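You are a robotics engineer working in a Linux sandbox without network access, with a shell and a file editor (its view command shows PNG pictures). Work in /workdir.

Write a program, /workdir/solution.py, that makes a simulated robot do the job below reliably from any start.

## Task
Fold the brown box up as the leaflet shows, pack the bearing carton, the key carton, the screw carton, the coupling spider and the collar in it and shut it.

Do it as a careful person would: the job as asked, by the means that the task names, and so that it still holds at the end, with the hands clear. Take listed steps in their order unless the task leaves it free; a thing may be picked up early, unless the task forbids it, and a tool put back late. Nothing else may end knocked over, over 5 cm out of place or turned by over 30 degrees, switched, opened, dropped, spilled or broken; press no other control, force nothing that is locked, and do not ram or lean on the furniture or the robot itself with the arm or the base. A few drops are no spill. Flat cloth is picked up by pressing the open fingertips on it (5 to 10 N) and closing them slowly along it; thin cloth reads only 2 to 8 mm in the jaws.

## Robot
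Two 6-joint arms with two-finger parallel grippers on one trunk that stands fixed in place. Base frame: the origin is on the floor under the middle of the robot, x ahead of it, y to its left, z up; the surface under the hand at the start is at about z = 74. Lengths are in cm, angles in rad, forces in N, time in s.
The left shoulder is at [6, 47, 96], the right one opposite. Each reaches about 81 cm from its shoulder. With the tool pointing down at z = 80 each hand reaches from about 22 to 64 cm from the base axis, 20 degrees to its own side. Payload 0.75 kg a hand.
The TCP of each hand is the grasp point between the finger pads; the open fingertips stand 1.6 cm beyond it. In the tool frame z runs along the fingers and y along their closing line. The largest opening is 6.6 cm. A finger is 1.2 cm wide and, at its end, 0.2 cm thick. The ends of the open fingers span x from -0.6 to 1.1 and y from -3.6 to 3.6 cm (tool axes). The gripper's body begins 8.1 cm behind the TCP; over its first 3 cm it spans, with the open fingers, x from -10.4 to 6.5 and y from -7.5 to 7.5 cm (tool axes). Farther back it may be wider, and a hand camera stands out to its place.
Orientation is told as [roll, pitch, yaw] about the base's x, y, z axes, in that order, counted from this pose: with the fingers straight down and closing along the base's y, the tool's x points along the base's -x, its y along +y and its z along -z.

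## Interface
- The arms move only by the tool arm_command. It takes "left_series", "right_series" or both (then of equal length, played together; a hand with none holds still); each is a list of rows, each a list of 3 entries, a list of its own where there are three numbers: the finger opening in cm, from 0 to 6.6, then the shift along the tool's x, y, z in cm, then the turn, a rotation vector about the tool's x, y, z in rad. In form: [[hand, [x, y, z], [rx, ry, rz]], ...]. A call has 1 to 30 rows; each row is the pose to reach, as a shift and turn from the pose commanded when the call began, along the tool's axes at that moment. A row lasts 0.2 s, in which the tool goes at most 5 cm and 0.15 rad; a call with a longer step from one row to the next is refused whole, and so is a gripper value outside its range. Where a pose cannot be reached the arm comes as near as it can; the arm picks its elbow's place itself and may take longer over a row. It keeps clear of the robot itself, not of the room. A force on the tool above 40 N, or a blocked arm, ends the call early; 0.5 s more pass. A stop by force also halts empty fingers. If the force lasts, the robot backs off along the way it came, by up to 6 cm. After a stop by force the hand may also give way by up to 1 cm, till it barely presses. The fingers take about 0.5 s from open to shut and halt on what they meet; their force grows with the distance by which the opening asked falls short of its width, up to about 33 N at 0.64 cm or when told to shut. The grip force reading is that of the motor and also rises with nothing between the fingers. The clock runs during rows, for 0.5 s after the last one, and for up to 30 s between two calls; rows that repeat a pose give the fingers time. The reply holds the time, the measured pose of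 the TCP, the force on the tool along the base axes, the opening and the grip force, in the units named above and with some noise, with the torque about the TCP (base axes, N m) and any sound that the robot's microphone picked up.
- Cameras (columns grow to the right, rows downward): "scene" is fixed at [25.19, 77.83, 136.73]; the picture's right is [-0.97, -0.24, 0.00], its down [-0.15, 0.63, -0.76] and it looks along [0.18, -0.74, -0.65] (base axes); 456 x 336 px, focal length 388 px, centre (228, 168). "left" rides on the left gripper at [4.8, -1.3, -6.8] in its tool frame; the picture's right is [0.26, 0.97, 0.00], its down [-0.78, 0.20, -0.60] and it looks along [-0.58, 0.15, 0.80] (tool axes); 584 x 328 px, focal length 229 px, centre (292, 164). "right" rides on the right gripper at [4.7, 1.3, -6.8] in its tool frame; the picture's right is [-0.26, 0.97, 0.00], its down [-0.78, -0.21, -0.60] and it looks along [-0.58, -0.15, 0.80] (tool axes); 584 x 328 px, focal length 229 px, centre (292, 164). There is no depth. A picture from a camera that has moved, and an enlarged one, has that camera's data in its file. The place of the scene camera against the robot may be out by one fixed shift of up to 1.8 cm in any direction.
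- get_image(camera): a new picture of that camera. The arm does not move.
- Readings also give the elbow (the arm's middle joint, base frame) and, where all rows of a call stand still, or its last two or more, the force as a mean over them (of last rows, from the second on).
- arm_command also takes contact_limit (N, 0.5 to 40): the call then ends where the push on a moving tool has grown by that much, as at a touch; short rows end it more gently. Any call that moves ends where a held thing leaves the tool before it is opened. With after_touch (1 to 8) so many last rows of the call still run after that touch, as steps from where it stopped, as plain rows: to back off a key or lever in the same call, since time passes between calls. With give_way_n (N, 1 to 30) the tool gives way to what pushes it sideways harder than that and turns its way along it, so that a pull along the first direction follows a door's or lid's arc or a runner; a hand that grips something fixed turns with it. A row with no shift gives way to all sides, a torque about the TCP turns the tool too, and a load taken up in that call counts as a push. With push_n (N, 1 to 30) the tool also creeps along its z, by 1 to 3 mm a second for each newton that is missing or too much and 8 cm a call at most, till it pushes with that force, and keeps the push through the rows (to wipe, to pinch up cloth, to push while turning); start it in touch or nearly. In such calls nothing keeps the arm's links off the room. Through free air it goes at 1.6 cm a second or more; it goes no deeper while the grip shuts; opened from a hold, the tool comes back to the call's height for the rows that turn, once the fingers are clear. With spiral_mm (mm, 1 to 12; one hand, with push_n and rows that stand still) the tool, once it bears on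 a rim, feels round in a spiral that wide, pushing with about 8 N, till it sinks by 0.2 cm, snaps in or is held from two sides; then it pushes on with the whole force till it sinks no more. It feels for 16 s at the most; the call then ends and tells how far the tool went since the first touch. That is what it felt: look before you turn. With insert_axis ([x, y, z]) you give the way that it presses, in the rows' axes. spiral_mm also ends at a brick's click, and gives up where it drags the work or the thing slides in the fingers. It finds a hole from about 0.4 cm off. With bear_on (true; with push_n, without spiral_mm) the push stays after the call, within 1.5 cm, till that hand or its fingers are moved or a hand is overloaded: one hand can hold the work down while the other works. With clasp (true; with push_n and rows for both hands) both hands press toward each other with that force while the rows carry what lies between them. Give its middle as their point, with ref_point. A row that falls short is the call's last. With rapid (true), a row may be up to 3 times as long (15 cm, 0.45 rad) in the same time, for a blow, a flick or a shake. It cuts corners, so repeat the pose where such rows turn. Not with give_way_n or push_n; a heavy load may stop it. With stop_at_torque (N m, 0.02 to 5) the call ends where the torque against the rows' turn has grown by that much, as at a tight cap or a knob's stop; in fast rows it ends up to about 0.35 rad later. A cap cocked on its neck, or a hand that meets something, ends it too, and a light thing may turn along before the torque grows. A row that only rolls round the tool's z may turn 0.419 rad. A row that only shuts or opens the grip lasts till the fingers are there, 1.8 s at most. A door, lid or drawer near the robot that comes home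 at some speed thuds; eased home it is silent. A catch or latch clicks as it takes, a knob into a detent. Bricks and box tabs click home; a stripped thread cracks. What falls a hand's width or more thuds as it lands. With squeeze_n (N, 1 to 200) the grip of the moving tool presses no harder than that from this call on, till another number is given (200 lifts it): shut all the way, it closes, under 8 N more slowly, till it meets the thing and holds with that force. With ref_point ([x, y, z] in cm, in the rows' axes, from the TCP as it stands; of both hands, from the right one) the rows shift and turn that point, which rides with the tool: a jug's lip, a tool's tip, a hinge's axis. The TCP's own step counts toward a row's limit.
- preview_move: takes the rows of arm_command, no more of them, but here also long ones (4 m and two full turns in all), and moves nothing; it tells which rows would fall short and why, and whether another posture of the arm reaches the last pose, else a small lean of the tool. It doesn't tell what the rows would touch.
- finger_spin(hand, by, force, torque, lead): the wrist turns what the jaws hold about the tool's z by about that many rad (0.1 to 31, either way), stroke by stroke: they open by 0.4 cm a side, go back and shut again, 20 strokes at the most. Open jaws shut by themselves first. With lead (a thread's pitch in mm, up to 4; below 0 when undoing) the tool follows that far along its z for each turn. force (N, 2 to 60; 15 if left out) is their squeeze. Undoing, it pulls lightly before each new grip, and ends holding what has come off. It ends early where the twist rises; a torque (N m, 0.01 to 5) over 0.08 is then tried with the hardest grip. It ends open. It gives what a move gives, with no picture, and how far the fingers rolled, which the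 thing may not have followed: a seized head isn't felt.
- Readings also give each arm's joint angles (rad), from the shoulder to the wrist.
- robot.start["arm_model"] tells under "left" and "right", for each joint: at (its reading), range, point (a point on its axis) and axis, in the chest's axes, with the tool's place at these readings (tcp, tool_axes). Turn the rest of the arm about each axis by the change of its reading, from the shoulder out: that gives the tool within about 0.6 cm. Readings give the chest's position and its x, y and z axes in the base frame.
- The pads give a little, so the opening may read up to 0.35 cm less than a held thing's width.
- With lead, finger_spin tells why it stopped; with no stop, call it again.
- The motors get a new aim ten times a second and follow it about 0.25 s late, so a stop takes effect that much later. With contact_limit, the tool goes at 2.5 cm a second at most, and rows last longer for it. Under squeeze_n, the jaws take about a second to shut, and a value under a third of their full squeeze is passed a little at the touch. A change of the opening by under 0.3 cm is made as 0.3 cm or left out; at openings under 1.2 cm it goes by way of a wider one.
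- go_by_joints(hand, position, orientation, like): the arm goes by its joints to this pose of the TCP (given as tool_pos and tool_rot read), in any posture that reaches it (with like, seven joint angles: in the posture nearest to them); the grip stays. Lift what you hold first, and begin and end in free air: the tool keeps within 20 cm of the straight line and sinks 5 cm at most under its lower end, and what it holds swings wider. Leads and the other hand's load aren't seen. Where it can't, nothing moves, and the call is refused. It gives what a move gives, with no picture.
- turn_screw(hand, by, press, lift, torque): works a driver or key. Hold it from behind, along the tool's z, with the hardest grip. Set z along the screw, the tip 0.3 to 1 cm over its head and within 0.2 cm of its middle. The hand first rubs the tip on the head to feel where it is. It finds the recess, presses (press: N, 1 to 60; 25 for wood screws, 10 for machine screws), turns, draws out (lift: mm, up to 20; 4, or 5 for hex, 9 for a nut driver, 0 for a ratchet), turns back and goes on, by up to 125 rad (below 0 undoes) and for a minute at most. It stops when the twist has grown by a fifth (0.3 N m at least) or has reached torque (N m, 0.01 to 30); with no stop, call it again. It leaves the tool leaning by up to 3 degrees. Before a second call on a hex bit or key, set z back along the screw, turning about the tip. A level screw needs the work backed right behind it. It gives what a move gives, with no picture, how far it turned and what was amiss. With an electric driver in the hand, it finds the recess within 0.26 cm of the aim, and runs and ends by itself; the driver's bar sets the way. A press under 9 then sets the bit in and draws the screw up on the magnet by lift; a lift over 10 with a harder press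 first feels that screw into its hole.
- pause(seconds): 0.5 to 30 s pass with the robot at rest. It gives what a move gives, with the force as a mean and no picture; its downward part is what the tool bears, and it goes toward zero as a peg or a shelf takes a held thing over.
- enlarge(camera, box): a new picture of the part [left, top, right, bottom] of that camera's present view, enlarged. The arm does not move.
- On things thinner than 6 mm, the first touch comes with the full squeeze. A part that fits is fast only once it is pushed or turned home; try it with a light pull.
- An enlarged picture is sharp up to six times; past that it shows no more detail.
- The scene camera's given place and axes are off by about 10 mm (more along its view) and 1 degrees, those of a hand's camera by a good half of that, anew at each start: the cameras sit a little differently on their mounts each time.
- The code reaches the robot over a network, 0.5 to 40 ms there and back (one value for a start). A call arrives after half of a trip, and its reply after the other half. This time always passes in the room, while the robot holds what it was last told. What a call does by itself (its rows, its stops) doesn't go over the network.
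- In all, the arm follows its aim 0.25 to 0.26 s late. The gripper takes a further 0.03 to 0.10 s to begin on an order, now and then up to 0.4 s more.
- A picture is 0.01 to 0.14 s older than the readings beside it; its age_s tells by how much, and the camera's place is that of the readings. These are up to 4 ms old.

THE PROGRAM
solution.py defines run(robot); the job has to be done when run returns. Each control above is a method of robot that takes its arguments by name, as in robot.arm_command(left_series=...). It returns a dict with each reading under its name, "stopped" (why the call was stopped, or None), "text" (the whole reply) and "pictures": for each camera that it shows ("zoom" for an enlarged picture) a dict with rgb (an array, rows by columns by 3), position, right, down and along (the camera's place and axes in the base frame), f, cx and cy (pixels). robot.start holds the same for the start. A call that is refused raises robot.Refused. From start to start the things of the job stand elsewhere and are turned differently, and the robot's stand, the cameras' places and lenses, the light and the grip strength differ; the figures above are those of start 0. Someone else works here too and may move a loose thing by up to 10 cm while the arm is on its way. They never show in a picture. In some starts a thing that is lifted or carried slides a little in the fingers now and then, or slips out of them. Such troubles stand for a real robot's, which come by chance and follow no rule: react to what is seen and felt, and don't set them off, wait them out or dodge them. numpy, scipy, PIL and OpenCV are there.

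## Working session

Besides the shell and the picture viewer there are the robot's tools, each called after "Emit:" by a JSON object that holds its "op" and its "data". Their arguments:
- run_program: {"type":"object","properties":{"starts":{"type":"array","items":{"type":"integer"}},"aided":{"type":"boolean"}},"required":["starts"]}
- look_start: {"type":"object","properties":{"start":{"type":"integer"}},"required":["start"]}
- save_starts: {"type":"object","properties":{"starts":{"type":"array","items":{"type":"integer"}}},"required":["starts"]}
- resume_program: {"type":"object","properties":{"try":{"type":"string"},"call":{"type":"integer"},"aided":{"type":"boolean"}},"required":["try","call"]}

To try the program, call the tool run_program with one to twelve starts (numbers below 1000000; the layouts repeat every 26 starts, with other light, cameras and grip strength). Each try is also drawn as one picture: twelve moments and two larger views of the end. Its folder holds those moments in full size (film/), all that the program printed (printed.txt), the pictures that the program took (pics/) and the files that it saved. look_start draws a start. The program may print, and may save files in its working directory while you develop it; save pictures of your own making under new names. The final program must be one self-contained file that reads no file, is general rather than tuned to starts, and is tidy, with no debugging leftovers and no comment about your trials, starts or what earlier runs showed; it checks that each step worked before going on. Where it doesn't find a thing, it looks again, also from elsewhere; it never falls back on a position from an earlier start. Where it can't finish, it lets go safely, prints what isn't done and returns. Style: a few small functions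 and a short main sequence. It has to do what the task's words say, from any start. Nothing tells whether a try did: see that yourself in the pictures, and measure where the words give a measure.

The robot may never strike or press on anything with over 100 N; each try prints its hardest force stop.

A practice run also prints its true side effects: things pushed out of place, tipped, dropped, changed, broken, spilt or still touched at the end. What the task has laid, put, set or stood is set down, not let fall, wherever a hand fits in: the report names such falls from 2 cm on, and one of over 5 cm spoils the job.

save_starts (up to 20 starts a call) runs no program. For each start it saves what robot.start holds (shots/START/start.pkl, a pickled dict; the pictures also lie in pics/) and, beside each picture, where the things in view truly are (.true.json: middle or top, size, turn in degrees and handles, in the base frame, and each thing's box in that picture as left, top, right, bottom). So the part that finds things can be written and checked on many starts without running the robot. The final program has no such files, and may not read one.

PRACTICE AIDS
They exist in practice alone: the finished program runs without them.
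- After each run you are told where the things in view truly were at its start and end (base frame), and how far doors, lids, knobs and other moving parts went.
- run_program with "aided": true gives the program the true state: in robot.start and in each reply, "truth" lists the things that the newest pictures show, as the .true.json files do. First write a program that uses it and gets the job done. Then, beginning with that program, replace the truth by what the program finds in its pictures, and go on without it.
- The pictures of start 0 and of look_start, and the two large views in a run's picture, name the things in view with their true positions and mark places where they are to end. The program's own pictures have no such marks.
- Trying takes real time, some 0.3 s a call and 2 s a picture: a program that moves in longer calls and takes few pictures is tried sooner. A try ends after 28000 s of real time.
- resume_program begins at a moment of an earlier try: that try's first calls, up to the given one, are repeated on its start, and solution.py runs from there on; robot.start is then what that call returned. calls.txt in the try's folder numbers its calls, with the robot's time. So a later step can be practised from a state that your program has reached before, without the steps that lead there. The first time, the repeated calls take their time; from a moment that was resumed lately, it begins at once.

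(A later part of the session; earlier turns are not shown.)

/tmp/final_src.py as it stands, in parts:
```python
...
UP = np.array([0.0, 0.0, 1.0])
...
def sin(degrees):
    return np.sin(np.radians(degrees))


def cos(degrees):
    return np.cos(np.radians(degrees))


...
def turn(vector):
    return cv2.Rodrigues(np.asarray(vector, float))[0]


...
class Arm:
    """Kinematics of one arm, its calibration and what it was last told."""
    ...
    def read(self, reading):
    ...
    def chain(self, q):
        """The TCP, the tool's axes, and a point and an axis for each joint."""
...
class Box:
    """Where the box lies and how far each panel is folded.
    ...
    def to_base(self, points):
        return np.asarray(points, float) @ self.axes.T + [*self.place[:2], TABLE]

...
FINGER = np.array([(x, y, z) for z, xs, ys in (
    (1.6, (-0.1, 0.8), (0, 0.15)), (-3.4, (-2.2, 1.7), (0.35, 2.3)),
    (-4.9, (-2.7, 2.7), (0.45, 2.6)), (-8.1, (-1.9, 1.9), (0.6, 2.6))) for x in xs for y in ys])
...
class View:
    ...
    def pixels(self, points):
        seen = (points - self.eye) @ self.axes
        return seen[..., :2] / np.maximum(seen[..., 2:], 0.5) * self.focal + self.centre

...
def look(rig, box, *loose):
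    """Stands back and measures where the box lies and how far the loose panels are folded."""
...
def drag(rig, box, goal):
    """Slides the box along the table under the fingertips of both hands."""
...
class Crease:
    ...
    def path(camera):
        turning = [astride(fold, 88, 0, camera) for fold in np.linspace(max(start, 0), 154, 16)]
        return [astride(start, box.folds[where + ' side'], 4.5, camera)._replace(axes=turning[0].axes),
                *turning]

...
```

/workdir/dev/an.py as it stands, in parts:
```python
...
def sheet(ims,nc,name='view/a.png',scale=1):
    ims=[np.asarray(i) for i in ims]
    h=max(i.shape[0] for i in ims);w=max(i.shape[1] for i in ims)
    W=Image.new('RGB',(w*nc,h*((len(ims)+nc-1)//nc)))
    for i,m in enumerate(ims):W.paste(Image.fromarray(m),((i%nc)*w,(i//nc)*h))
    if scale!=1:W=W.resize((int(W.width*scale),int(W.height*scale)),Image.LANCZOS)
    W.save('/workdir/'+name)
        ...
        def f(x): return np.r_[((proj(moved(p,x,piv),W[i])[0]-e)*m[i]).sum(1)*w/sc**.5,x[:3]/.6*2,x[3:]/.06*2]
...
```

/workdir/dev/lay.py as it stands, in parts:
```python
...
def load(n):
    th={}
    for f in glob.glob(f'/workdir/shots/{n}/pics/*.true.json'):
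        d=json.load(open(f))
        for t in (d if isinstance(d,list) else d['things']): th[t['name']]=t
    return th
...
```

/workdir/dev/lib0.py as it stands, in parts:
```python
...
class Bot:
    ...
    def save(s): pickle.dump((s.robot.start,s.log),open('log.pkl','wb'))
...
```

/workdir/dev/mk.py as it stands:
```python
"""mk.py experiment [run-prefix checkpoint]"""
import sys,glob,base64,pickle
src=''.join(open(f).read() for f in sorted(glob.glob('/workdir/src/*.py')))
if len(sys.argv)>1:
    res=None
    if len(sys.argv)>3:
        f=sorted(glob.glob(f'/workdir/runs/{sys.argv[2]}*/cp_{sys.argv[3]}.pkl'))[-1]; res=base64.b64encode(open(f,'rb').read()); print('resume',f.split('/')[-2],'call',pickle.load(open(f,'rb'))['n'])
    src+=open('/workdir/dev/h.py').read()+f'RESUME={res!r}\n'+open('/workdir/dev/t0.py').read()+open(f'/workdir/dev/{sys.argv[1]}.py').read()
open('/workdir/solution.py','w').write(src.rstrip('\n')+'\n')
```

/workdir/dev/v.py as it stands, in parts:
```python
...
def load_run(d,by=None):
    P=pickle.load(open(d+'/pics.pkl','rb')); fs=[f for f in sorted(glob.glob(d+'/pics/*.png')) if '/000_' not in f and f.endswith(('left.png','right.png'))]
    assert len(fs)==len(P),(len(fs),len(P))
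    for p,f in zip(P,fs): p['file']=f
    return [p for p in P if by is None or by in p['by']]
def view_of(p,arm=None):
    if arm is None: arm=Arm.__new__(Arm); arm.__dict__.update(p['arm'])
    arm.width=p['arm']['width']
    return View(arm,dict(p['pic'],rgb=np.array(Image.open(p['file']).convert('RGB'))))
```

```bash
cd /workdir; cat > /tmp/c2.py <<'E'
exec(open('/workdir/dev/v.py').read())
D=pickle.load(open('/tmp/c1.pkl','rb')); ALL=[]
for k,out in D.items():
  for h in('left','right'):
    O=[o for o in out if o['hand']==h and len(o['m'])>150]
    def res(x,sub=3):
        r=[]
        for o,c in zip(O,x[5:].reshape(-1,6)):
            s=(o['marks'][::sub]-o['eye']-c[:3])@(turn(c[3:])@o['axes']); u=s[:,:2]/s[:,2:]; u=u*(1+x[3]*(u**2).sum(1))[:,None]
            p=u*(o['f']+x[0])+o['c']+x[1:3]
            r.append((((o['targets'][::sub]-p)*o['across'][::sub]).sum(1)-x[4])*o['w'][::sub])
        return np.concatenate(r)
    x0=np.zeros(5+6*len(O)); s=least_squares(res,x0,x_scale='jac'); sd=np.sqrt(np.diag(np.linalg.inv(s.jac.T@s.jac)))[:5]*.3
    print(k,h,'f,cx,cy,k1*100,bias',s.x[:5]*[1,1,1,100,1],'sd',sd*[1,1,1,100,1],'%.3f -> %.3f'%(res(x0).std(),s.fun.std()))
    ALL.append(np.c_[np.concatenate([o['marks'] for o in O]),res(s.x,1)])
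A=np.vstack(ALL); key=np.round(np.c_[np.abs(A[:,0]),A[:,1]]/.5); u,i,c=np.unique(key,axis=0,return_inverse=True,return_counts=True); m=np.bincount(i.ravel(),A[:,3])/c
print([(tuple(map(float,a*.5)),round(float(b),2)) for a,b,n in zip(u,m,c) if abs(b)>.25 and n>40])
E
python /tmp/c2.py
```

```text
start12 left f,cx,cy,k1*100,bias [ 1.75  0.62 -0.28  0.12 -0.29] sd [0.5  0.16 0.36 0.08 0.02] 0.237 -> 0.217
start12 right f,cx,cy,k1*100,bias [-2.26 -1.12 -3.36  0.04 -0.39] sd [0.47 0.21 0.42 0.09 0.04] 0.252 -> 0.206
start16 left f,cx,cy,k1*100,bias [ 1.25 -0.08 -0.54  0.37 -0.2 ] sd [0.35 0.12 0.28 0.07 0.03] 0.222 -> 0.208
start16 right f,cx,cy,k1*100,bias [ 2.87 -0.92  1.74  0.06 -0.26] sd [0.49 0.15 0.53 0.09 0.03] 0.241 -> 0.221
start17 left f,cx,cy,k1*100,bias [ 1.94  1.32 -0.65  0.19 -0.23] sd [0.47 0.15 0.31 0.08 0.03] 0.223 -> 0.190
start17 right f,cx,cy,k1*100,bias [ 1.93  0.35  0.06  0.61 -0.38] sd [0.51 0.17 0.49 0.1  0.03] 0.230 -> 0.204
start20 left f,cx,cy,k1*100,bias [-1.35  1.84 -3.2  -0.11 -0.37] sd [0.68 0.23 0.69 0.11 0.04] 0.216 -> 0.172
start20 right f,cx,cy,k1*100,bias [ 3.56 -0.21  1.38  0.17 -0.22] sd [0.42 0.15 0.39 0.08 0.03] 0.202 -> 0.181
start24 left f,cx,cy,k1*100,bias [ 1.14  1.01 -1.95  0.09 -0.25] sd [0.78 0.2  0.51 0.06 0.03] 0.224 -> 0.199
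start24 right f,cx,cy,k1*100,bias [ 2.    0.56 -0.52  0.66 -0.41] sd [0.61 0.24 0.79 0.14 0.04] 0.204 -> 0.180
_start5 left f,cx,cy,k1*100,bias [-0.59 -0.37 -1.49  0.17 -0.13] sd [0.65 0.18 0.43 0.08 0.03] 0.211 -> 0.204
_start5 right f,cx,cy,k1*100,bias [ 3.09 -0.7  -0.26  0.17 -0.23] sd [0.8  0.25 0.66 0.13 0.03] 0.206 -> 0.186
[((6.5, -18.5), 0.25), ((7.0, 29.5), 0.26), ((8.0, 13.5), 0.31), ((8.0, 14.0), 0.25), ((8.5, 13.5), 0.26), ((12.0, 18.5), -0.26), ((12.0, 27.5), -0.27), ((13.0, -8.0), -0.29)]
```

```bash
cd /workdir; cat > /tmp/c3.py <<'E'
exec(open('/workdir/dev/v.py').read())
D=pickle.load(open('/tmp/c1.pkl','rb')); L=[]
for k,out in D.items():
  tb=Box(out[0]['true'][0],out[0]['true'][1]); tb.place=np.mean([o['true'][0] for o in out],0)
  for h in('left','right'):
    O=[o for o in out if o['hand']==h and len(o['m'])>150]; a=Arm.__new__(Arm); a.shoulder=np.array([6,47 if h=='left' else -47,96.])
    def res(x,sub=2):
        r=[]
        for o in O:
            tcp,ax=a.chain(o['q']+x[:6])[:2]; eye=tcp+ax@(o['seat'][0]+x[6:9]); R=ax@turn(x[9:12])@o['seat'][1]
            eye=a.shoulder+x[17:20]+turn([*x[20:22],0])@(eye-a.shoulder); R=turn([*x[20:22],0])@R
            s=(tb.to_base(o['marks'][::sub])-eye)@R; u=s[:,:2]/s[:,2:]; u=u*(1+x[15]*(u**2).sum(1))[:,None]
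            p=u*(o['f']+x[12])+o['c']+x[13:15]
            r.append((((o['targets'][::sub]-p)*o['across'][::sub]).sum(1)-x[16])*o['w'][::sub])
        return r
    x=np.zeros(22); x[16]=-.27
    x[:12]=least_squares(lambda y:np.concatenate(res(np.r_[y,x[12:]])+[y[6:9]/.5,y[9:]/.01]),x[:12]).x
    r=np.concatenate(res(x)); J=np.array([(np.concatenate(res(x+1e-5*e))-r)/1e-5 for e in np.eye(22)]).T
    vi=np.concatenate([[i]*len(a_) for i,a_ in enumerate(res(x))]); T=[]
    for o in O:
        tcp,ax,P,A=a.chain(o['q']+x[:6]); tq=lambda p:np.cross(p-P,-UP)
        T.append([(tq(p)*A).sum(1) for p in(P[2],P[3],P[3]+10*ax[:,2],P[3]+ax[:,0])])
    L.append(dict(k=k+h,x=x,r=r,J=J,vi=vi,T=np.array(T),slack=np.array([o['slack'] for o in O]),q=np.array([o['q'] for o in O])))
pickle.dump(L,open('/tmp/c3.pkl','wb'))
E
python /tmp/c3.py; cat > /tmp/c4.py <<'E'
import pickle,numpy as np
np.set_printoptions(precision=2, suppress=True, linewidth=200)
L=pickle.load(open('/tmp/c3.pkl','rb'))
PR=np.array([.06]*6+[.5]*3+[.012]*3+[3,3,3,.01,.2]+[.5]*3+[.01]*2)
def solve(cols,feats=lambda l:[],own=lambda l:[],show=False,name=''):
    A=[];B=[];S=[]
    for l in L:
        ex=[l['J'][:,j]*f[l['vi']] for j,f in own(l)]
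        J=np.c_[l['J'][:,cols],np.array(ex).reshape(-1,len(l['r'])).T]; pr=np.r_[PR[cols],[.02]*len(ex)]
        J=np.vstack([J,np.diag(.5/pr)]); r=np.r_[l['r'],.5*np.r_[l['x'][cols],[0]*len(ex)]/pr]
        G=np.array([np.r_[l['J'][:,j]*f[l['vi']],np.zeros(J.shape[1])] for j,f in feats(l)]).reshape(-1,len(r)).T
        Pi=np.linalg.pinv(J); A.append(G-J@(Pi@G)); B.append(r-J@(Pi@r)); S.append((Pi,r,G))
    s=-np.linalg.lstsq(np.vstack(A),np.concatenate(B),rcond=None)[0]
    print(name,'rms',np.array([(b+a@s).std() for a,b in zip(A,B)]),'shared mrad',s*1000)
    if show:
        for l,(Pi,r,G) in zip(L,S):
            d=-Pi@(r+G@s); x=l['x'].copy(); x[cols]+=d[:len(cols)]; print(l['k'][5:],np.degrees(x[:6]),x[6:9],np.degrees(x[9:12]),x[12:17]*[1,1,1,100,1],x[17:20],np.degrees(x[20:]),d[len(cols):]*1000)
if __name__=='__main__':
  b=list(range(12))+[16]
  solve(b,name='base'); solve(b+[12],name='f'); solve(b+[12,13,14,15],name='intr'); solve(b+[17,18,19,20,21],name='shoulder')
  flex=lambda l:[(1,l['T'][:,0,1]),(1,l['T'][:,2,1]),(2,l['T'][:,2,2]),(3,l['T'][:,2,3]),(4,l['T'][:,2,4]),(5,l['T'][:,3,5])]
  sg=lambda l:[(3,np.tanh(l['T'][:,2,3]*2)),(4,np.tanh(l['T'][:,2,4]*2)),(5,np.tanh(20*l['T'][:,3,5]))]
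  bl=lambda l:[(j,l['slack'][:,j]) for j in range(6)]
  solve(b,flex,name='flex'); solve(b,bl,name='backlash'); solve(b,lambda l:flex(l)+sg(l),name='flex+sign');solve(list(range(22)),lambda l:flex(l)+sg(l)+bl(l),name='all',show=True)
E
python /tmp/c4.py
```

```text
base rms [0.58 0.51 0.68 0.61 0.7  0.67 0.44 0.66 0.72 0.47 0.5  0.49] shared mrad []
f rms [0.57 0.5  0.67 0.6  0.66 0.66 0.42 0.65 0.71 0.43 0.49 0.47] shared mrad []
intr rms [0.55 0.49 0.66 0.57 0.64 0.65 0.42 0.64 0.7  0.42 0.49 0.47] shared mrad []
shoulder rms [0.36 0.41 0.33 0.48 0.38 0.39 0.31 0.36 0.42 0.29 0.29 0.42] shared mrad []
flex rms [0.53 0.48 0.62 0.63 0.68 0.62 0.4  0.64 0.67 0.47 0.56 0.47] shared mrad [ 0.36 -0.39  0.64 -0.51 -0.21 -0.52]
backlash rms [0.57 0.5  0.63 0.63 0.69 0.62 0.43 0.65 0.71 0.49 0.52 0.49] shared mrad [-0.39 -0.4  -0.44  0.03 -0.51  0.1 ]
flex+sign rms [0.54 0.48 0.59 0.62 0.68 0.63 0.4  0.63 0.66 0.46 0.57 0.47] shared mrad [ 0.44 -0.46  0.68 -0.75  0.13 -1.4   0.73 -0.79  0.15]
all rms [0.31 0.4  0.31 0.43 0.31 0.36 0.29 0.32 0.37 0.26 0.27 0.36] shared mrad [ 0.54 -0.46  0.69  0.05 -0.16  0.59  0.13 -0.12 -0.3  -0.25 -0.3  -0.3  -0.11  0.11  0.12]
12left [ 0.18  0.78 -1.35  0.01  2.06  4.1 ] [ 0.83  0.02 -0.57] [ 0.23 -0.53  0.13] [ 2.76  0.64  1.09  0.37 -0.42] [ 0.42 -0.27 -0.2 ] [-0.03 -0.11] []
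12right [-0.95  0.91 -1.22  3.37  1.39 -2.41] [ 0.72 -0.33 -0.56] [-0.14 -0.08 -0.02] [ 2.18 -0.33  1.46 -0.16 -0.78] [ 0.63 -0.02  0.03] [0.44 0.1 ] []
16left [ 1.38  2.09 -1.58 -4.22  1.53 -3.24] [ 0.89 -0.33 -0.66] [-0.15 -0.12 -0.12] [ 2.64 -0.26  1.17  0.3  -0.34] [ 0.38  0.28 -0.18] [-0.31 -1.29] []
16right [ 0.45  1.03 -1.4  -0.69 -1.2  -5.54] [-0.62  1.01 -0.04] [ 0.27 -0.33 -0.4 ] [ 2.7  -0.2   1.84  0.38 -0.26] [-0.39  0.05  0.03] [ 0.08 -0.23] []
17left [-1.61  0.95 -1.61  5.36 -0.25  3.3 ] [ 0.32 -0.14 -0.71] [0.52 0.27 0.14] [ 2.77  0.78 -0.33  0.29 -0.28] [-0.21 -0.68 -0.09] [ 0.59 -0.3 ] []
17right [ 0.29  0.6  -1.09 -1.32  3.    2.38] [-0.25  0.33 -0.28] [ 0.24 -0.09  0.03] [ 0.64 -0.54  0.64 -0.16 -0.69] [ 0.91  0.23 -0.46] [0.43 0.24] []
20left [ 0.86  0.85 -0.82 -2.24  0.17  2.26] [-0.23 -0.23  0.02] [-0.07  0.39  0.14] [ 1.31  0.53  0.72 -0.12 -0.48] [ 0.1  -0.33 -0.11] [ 0.01 -0.41] []
20right [-1.21  1.02 -0.64  3.43  0.89  0.98] [ 0.43 -0.25 -2.07] [ 0.12 -0.15  0.1 ] [ 2.22 -0.67  1.28  0.48 -0.36] [ 0.53 -0.24  0.11] [ 0.12 -0.65] []
24left [ 0.74  1.57 -1.91 -2.29  2.89 -0.75] [ 1.37 -0.59 -1.34] [0.32 0.37 0.  ] [ 3.02  0.52  1.3   0.31 -0.56] [ 0.76  0.39 -0.29] [-0.38 -0.35] []
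24right [-0.09  1.34 -1.08 -0.1  -0.49  0.68] [-0.13  0.23 -0.17] [-0.73 -0.06 -0.01] [ 2.27  0.2   0.08  0.41 -0.53] [-0.32  0.43 -0.44] [ 0.36 -0.84] []
t5left [-0.01  0.78 -1.17  0.52 -1.71  3.56] [-0.12 -0.04 -0.72] [ 0.19 -0.43  0.15] [ 1.54 -0.59  0.39  0.34 -0.32] [-0.53 -0.12  0.19] [-0.07  0.43] []
t5right [-1.1   0.52 -0.99  3.46  0.77  1.21] [ 0.27 -0.38  0.06] [-0.18 -0.2   0.12] [ 3.12 -0.18  0.58  0.15 -0.35] [ 0.26 -0.09 -0.14] [ 0.44 -0.12] []
```

```bash
cd /workdir; cat > /tmp/c5.py <<'E'
import sys; sys.path.insert(0,'/tmp')
from c4 import *
b=list(range(12))+[16,17,18]
flex=lambda l:[(1,l['T'][:,0,1]),(1,l['T'][:,2,1]),(2,l['T'][:,2,2]),(3,l['T'][:,2,3]),(4,l['T'][:,2,4]),(5,l['T'][:,3,5])]
solve(b,name='xy'); solve(b+[19],name='xyz'); solve(b+[20,21],name='tilt'); solve(b,flex,name='flex'); solve(b+[12],flex,name='flex f')
for j in range(6): solve(b+[12],own=lambda l:[(j,l['q'][:,j]-l['q'][:,j].mean())],name='scale%d'%j)
solve(b+[12],own=lambda l:[(5,np.sin(l['q'][:,5])),(5,np.cos(l['q'][:,5]))],name='sin5')
solve(b+[12],own=lambda l:[(j,l['q'][:,j]-l['q'][:,j].mean()) for j in range(6)],name='scales',show=True)
E
python /tmp/c5.py
```

```text
xy rms [0.39 0.43 0.55 0.49 0.47 0.48 0.36 0.44 0.45 0.4  0.31 0.46] shared mrad []
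xyz rms [0.37 0.43 0.54 0.49 0.47 0.43 0.36 0.41 0.43 0.38 0.31 0.46] shared mrad []
tilt rms [0.38 0.41 0.34 0.48 0.39 0.41 0.31 0.37 0.44 0.29 0.3  0.42] shared mrad []
flex rms [0.38 0.43 0.53 0.47 0.45 0.48 0.34 0.44 0.44 0.38 0.32 0.42] shared mrad [ 0.46 -0.35  0.56  0.03 -0.15 -3.23]
flex f rms [0.35 0.43 0.51 0.46 0.42 0.48 0.32 0.42 0.42 0.34 0.31 0.4 ] shared mrad [ 0.42 -0.31  0.56  0.01 -0.1  -1.15]
scale0 rms [0.36 0.4  0.51 0.48 0.43 0.45 0.33 0.43 0.42 0.33 0.3  0.4 ] shared mrad []
scale1 rms [0.36 0.42 0.51 0.47 0.42 0.46 0.32 0.39 0.42 0.33 0.3  0.4 ] shared mrad []
scale2 rms [0.35 0.42 0.51 0.44 0.39 0.47 0.34 0.4  0.41 0.34 0.3  0.37] shared mrad []
scale3 rms [0.35 0.42 0.49 0.47 0.42 0.47 0.33 0.41 0.42 0.34 0.29 0.43] shared mrad []
scale4 rms [0.35 0.42 0.52 0.48 0.41 0.47 0.34 0.43 0.42 0.34 0.3  0.41] shared mrad []
scale5 rms [0.36 0.42 0.52 0.48 0.43 0.47 0.34 0.43 0.41 0.34 0.3  0.43] shared mrad []
sin5 rms [0.36 0.42 0.51 0.46 0.42 0.48 0.34 0.42 0.42 0.34 0.3  0.43] shared mrad []
scales rms [0.32 0.34 0.46 0.36 0.36 0.39 0.29 0.37 0.38 0.32 0.29 0.33] shared mrad []
12left [ 0.18  0.32 -0.21  0.02  1.83  4.16] [ 0.69  0.01 -0.41] [ 0.37 -0.3   0.13] [ 2.13  0.    0.    0.   -0.57] [ 0.38 -0.22  0.  ] [0. 0.] [-4.44 -9.22 -6.4  -2.37 -2.63 -0.55]
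12right [-0.83  0.49 -0.44  3.45  1.11 -2.32] [ 0.71 -0.29 -0.7 ] [-0.22  0.14 -0.02] [ 1.13  0.    0.    0.   -0.91] [ 0.5  -0.21  0.  ] [0. 0.] [-13.23 -12.57  -7.44   1.45  -2.64   0.15]
16left [ 1.42  0.78 -0.25 -3.98  1.56 -3.23] [ 0.93 -0.42 -0.84] [-0.3   0.12 -0.1 ] [ 3.1   0.    0.    0.   -0.88] [0.72 0.07 0.  ] [0. 0.] [-1.28 -1.74 -6.58  3.62 -5.29  0.58]
16right [ 0.39 -0.24  0.38 -0.71 -1.46 -5.63] [-0.64  1.02  0.11] [ 0.18 -0.01 -0.41] [ 2.78  0.    0.    0.   -0.52] [-0.31  0.18  0.  ] [0. 0.] [ -1.95  -9.26 -12.35  -1.94  -9.2   -0.81]
17left [-1.64  0.68 -0.09  5.44 -0.64  3.31] [ 0.33 -0.24 -0.86] [0.53 0.22 0.16] [ 3.35  0.    0.    0.   -0.62] [-0.   -0.59  0.  ] [0. 0.] [-3.51 -7.5  -9.04 -5.06 -4.88 -0.35]
17right [ 0.36  0.59 -0.48 -1.23  2.57  2.4 ] [-0.26  0.31 -0.25] [ 0.08 -0.06  0.04] [ 0.06  0.    0.    0.   -0.67] [ 0.65 -0.09  0.  ] [0. 0.] [-13.79 -13.37  -4.25  -0.54   0.24  -0.44]
20left [ 0.77  0.01  0.53 -2.19 -0.07  2.24] [-0.22 -0.32 -0.04] [-0.03  0.56  0.15] [ 1.85  0.    0.    0.   -0.72] [ 0.25 -0.26  0.  ] [0. 0.] [-5.58 -5.57 -7.24 -0.18 -5.75 -1.12]
20right [-1.21 -0.21  0.7   3.38  0.89  0.91] [ 0.45 -0.21 -2.11] [ 0.03 -0.01  0.09] [ 2.27  0.    0.    0.   -0.61] [ 0.76 -0.18  0.  ] [0. 0.] [-3.28  0.25 -3.67  2.14 -1.47 -0.28]
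24left [ 0.87  0.47 -0.59 -2.32  2.66 -0.63] [ 1.3  -0.61 -0.98] [0.4  0.56 0.01] [ 2.18  0.    0.    0.   -0.68] [0.73 0.28 0.  ] [0. 0.] [-5.34 -7.87 -7.33 -4.77 -4.86  0.17]
24right [-0.13  0.56  0.   -0.2  -0.68  0.64] [-0.18  0.34 -0.39] [-0.56  0.13 -0.03] [ 3.38  0.    0.    0.   -0.85] [-0.19  0.46  0.  ] [0. 0.] [-6.07 -1.3  -1.27  2.19  0.78  0.75]
t5left [-0.09  0.44 -0.32  0.48 -1.62  3.45] [-0.1  -0.03 -0.8 ] [ 0.13 -0.4   0.15] [ 1.7   0.    0.    0.   -0.44] [-0.66 -0.06  0.  ] [0. 0.] [-1.09 -0.29 -1.68  2.45 -0.65  0.2 ]
t5right [-1.09 -0.76  0.96  3.54  0.11  1.22] [ 0.15 -0.33  0.12] [-0.15 -0.08  0.11] [ 2.23  0.    0.    0.   -0.57] [0.3  0.01 0.  ] [0. 0.] [-8.25 -4.92 -6.91 -1.38 -0.79 -0.71]
```

```bash
cd /workdir; cat > /tmp/c6.py <<'E'
exec(open('/workdir/dev/v.py').read())
ims=[]
for d in sorted(glob.glob('/workdir/runs/072*')):
    P=load_run(d,'calibrate'); cp=pickle.load(open(d+'/cp_cal.pkl','rb'))
    for i,h in enumerate(('left','right')):
        a=Arm.__new__(Arm); a.__dict__.update(cp['arms'][i]); Q=[p for p in P if p['hand']==h]
        im=np.median([np.array(Image.open(p['file']).convert('RGB')) for p in Q],0).astype(np.uint8); v=view_of(Q[0],a)
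        tcp,ax=a.chain(v.encoders+a.offsets)[:2]
        for s in(-1,1):
            px=v.pixels(tcp+(FINGER[:8]+[0,a.width/2,0])*[1,s,1]@ax.T); c=np.round(px[:4].mean(0)).astype(int)
            z=cv2.resize(im[c[1]-14:c[1]+18,c[0]-16:c[0]+16],None,fx=5,fy=5,interpolation=cv2.INTER_CUBIC); z=(255*(z/255)**.6).astype(np.uint8)
            cv2.polylines(z,[cv2.convexHull(((px-c+[16.5,14.5])*5).astype(np.int32))],True,(255,0,0),1); ims.append(z)
sheet(ims,8)
E
python /tmp/c6.py
```

```text
(no output)
```

View /workdir/view/a.png

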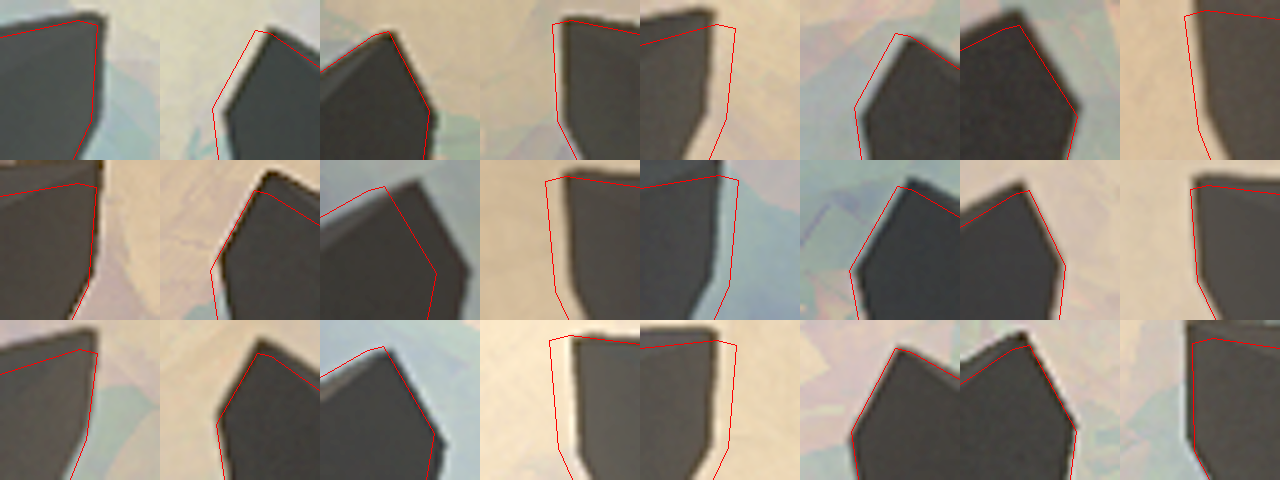

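```bash
cd /workdir; cat > dev/t6.py <<'E'
def trial(rig,box,spy):
    look(rig,box)
    play=rig.play
    def chopped(paths,**k):
        if len(paths)==1: return play(paths,**k)
        for i in range(0,len(paths[rig.arms[0]]),2): play({a:p[i:i+2] for a,p in paths.items()},wait=0)
    rig.play=chopped
    try: drag(rig,box,np.array([34,-8,0]))
    finally: print([a.encoders for a in rig.arms],[a.trim for a in rig.arms])
E
python dev/mk.py t6 072_start17 cal; python dev/mock.py 17 | tail -3; grep -o 'FAILED.*' runs/072_start17/out.txt | cut -c100-500
```

```text
resume 072_start17 call 81
look 0.4240924092409241 [33.89  2.46 -5.98]
look 0.31353135313531355 [33.69  0.75 -6.97]
[array([-0.86,  0.63,  1.67, -0.09,  0.69,  0.62]), array([0.9 , 0.58, 1.77, 0.02, 0.58, 0.86])] [0, 0]
are from after the stop); the commanded pose is now the measured one ['run', 'trial', 'drag', 'play']
```

Emit:
{"op": "resume_program", "data": {"try": "072_start17", "call": 81, "aided": true}}

```text
start 17: the program ran to its end; ended at 142 s after 18 calls; force stops 1, the hardest at 40 N; side effects: spares box lid is still touched; picture: runs/073_start17/film.png
truly, at the start (base frame, cm): brown box middle [34.8, 2.0, 74.1], turned 2.0 degrees; bearing carton middle [59.6, 17.3, 74.9], turned -93.0 degrees; brown box inside top [34.8, 2.2, 74.3], turned 2.0 degrees; key carton middle [54.4, 9.2, 74.9], turned -106.0 degrees; screw carton middle [57.0, -0.6, 75.0], turned 59.0 degrees; coupling spider middle [59.1, -12.1, 74.8], turned 162.0 degrees; collar middle [57.5, -25.2, 74.8], turned -1.0 degrees; brown box inner wall middle [35.5, -14.5, 74.1], turned to 0.0 degrees (shut 90.0, open 0.0); brown box wall top middle [35.4, -11.8, 74.1], turned to -0.0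 degrees (shut 90.0, open 0.0); brown box front wall middle [35.2, -9.0, 74.1], turned to -0.0 degrees (shut 90.0, open 0.0); brown box left front ear middle [24.7, -9.7, 74.1], turned to -0.0 degrees (shut 90.0, open 0.0); brown box lid middle [33.8, 23.6, 74.1], turned to 0.0 degrees (shut 90.0, open 0.0); brown box back wall middle [34.3, 13.1, 74.1], turned to -0.0 degrees (shut 90.0, open 0.0); brown box right front ear middle [45.8, -8.7, 74.1], turned to -0.0 degrees (shut 90.0, open 0.0); brown box right lid wing middle [43.4, 24.4, 74.1], turned to 0.0 degrees (shut 90.0, open 0.0); brown box right back ear middle [44.8, 13.5, 74.1], turned to 0.0 degrees (shut 90.0, open 0.0)
truly, at the end (base frame, cm): brown box middle [34.5, -4.0, 74.2], turned -1.0 degrees; bearing carton middle [59.6, 17.3, 74.9], turned -93.0 degrees; brown box inside top [34.5, -3.8, 74.3], turned -1.0 degrees; key carton middle [54.4, 9.2, 74.9], turned -106.0 degrees; screw carton middle [57.0, -0.6, 75.0], turned 59.0 degrees; coupling spider middle [59.1, -12.1, 74.8], turned 162.0 degrees; collar middle [57.5, -25.2, 74.8], turned -1.0 degrees; brown box lid middle [34.8, 17.6, 74.1], turned to 0.0 degrees (shut 90.0, open 0.0); brown box back wall middle [34.7, 7.1, 74.2], turned to -0.0 degrees (shut 90.0, open 0.0); brown box front wall middle [34.3, -15.1, 74.2], turned to 0.1 degrees (shut 90.0, open 0.0); brown box right lid wing middle [44.4, 17.8, 74.2], turned to 0.4 degrees (shut 90.0, open 0.0); brown box wall top middle [34.3, -17.8, 74.2], turned to 0.0 degrees (shut 90.0, open 0.0); brown box right back ear middle [45.2, 6.9, 74.2], turned to 0.3 degrees (shut 90.0, open 0.0); brown box right side middle [45.1, -4.2, 74.2], turned to 0.2 degrees (shut 90.0, open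 0.0); brown box left side middle [23.9, -3.8, 74.2], turned to 0.1 degrees (shut 90.0, open 0.0); brown box left lid wing middle [25.3, 18.1, 74.2], turned to 0.3 degrees (shut 90.0, open 0.0)
truly, parts that move: brown box inner wall turns from 90 (shut) to 0 (open) degrees: 0 at the start, 0 to 0 on the way, 0 at the end; brown box wall top turns from 90 (shut) to 0 (open) degrees: -0 at the start, -0 to -0 on the way, 0 at the end; brown box front wall turns from 90 (shut) to 0 (open) degrees: -0 at the start, -0 to 0.2 on the way, 0.1 at the end; brown box left front ear turns from 90 (shut) to 0 (open) degrees: -0 at the start, -0 to -0 on the way, -0 at the end; brown box lid turns from 90 (shut) to 0 (open) degrees: 0 at the start, 0 to 0.1 on the way, 0 at the end; brown box back wall turns from 90 (shut) to 0 (open) degrees: -0 at the start, -0.1 to -0 on the way, -0 at the end; brown box right front ear turns from 90 (shut) to 0 (open) degrees: -0 at the start, -0 to -0 on the way, -0 at the end; brown box right lid wing turns from 90 (shut) to 0 (open) degrees: 0 at the start, 0 to 0.4 on the way, 0.4 at the end
```

```bash
cd /workdir; ./o
```

```text
82 look l e[0.1 0.0 0.1] F[-3 1 -1] w6.61 g0 r e[1.6 1.8 -0.1] F[5 6 2] w6.61 g0 @34.8 2.0 2.0
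83 look l e[0.1 -0.0 0.1] F[-2 1 -1] w6.61 g0 r e[0.0 -0.0 0.0] F[5 6 -0] w6.61 g0 
look 0.9747320061255743 [34.49  1.93  1.83]
86 chopped l e[0.1 -0.0 0.0] F[-4 4 2] w0.00 g19 
88 chopped l e[0.0 -0.0 0.2] F[1 -1 2] w0.00 g20 
89 chopped l e[-0.0 0.1 -0.1] F[1 -1 9] w0.00 g19 
90 chopped r e[0.1 -0.1 -0.1] F[-4 -5 1] w0.00 g19 
92 chopped r e[0.1 -0.1 0.0] F[-0 0 2] w0.00 g20 
93 chopped r e[0.1 -0.1 0.1] F[-2 -5 17] w0.00 g19 
94 chopped l e[0.0 0.1 -0.0] F[0 1 22] w0.00 g19 r e[0.1 -0.1 -0.0] F[1 0 22] w0.00 g19 
95 chopped l e[0.1 0.3 -0.0] F[-6 10 23] w0.00 g19 r e[-0.0 -0.0 -0.0] F[4 10 14] w0.00 g19 @34.7 1.5 1.9
96 chopped l e[0.3 0.5 -0.0] F[-5 10 22] w0.00 g19 r e[-0.2 0.0 0.0] F[4 10 14] w0.00 g19 @34.6 0.1 0.7
97 chopped l e[0.5 0.7 -0.0] F[-4 12 22] w0.00 g20 r e[-0.3 0.1 -0.0] F[3 10 14] w0.00 g20 @34.6 -1.3 0.0
98 chopped l e[0.6 0.8 -0.0] F[-4 12 22] w0.00 g20 r e[-0.3 0.1 -0.0] F[2 10 14] w0.00 g19 @34.5 -2.7 -0.7
99 chopped l e[0.7 1.1 0.0] F[3 -3 -1] w0.00 g0 r e[-0.2 0.5 0.2] F[-3 -6 2] w0.00 g18 @34.5 -4.0 -0.7 stopped in row 2 (left hand): the force on the tool passed its limit at 40 N (the readings are fr
[array([-0.8 ,  0.59,  1.79, -0.08,  0.63,  0.66]), array([0.94, 0.66, 1.65, 0.02, 0.65, 0.9 ])] [np.float64(-0.12835310489744245), np.float64(0.11046533312796214)]
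FAILED stopped in row 2 (left hand): the force on the tool passed its limit at 40 N (the readings are from after the stop); the commanded pose is now the measured one ['run', 'trial', 'drag', 'chopped
```

```bash
cd /workdir; ls runs/073_start17/ runs/073_start17/film; tail -3 runs/073_start17/calls.txt | cut -c1-300; python - <<'E'
from PIL import Image
im=Image.open('/workdir/runs/073_start17/film.png'); print(im.size); w,h=im.size; im.crop((0,h*0.55,w,h)).save('/workdir/view/a.png')
E
```

```text
runs/073_start17/:
calls.txt
film
film.png
log.pkl
out.txt
pics
pics.pkl
printed.txt
solution.py

runs/073_start17/film:
00_0s.png
01_12s.png
02_25s.png
03_37s.png
04_50s.png
05_72s.png
06_77s.png
07_88s.png
08_101s.png
09_112s.png
10_128s.png
11_142s.png
97 140.2 s arm_command
98 141.2 s arm_command
99 142.3 s arm_command
(1280, 1000)
```

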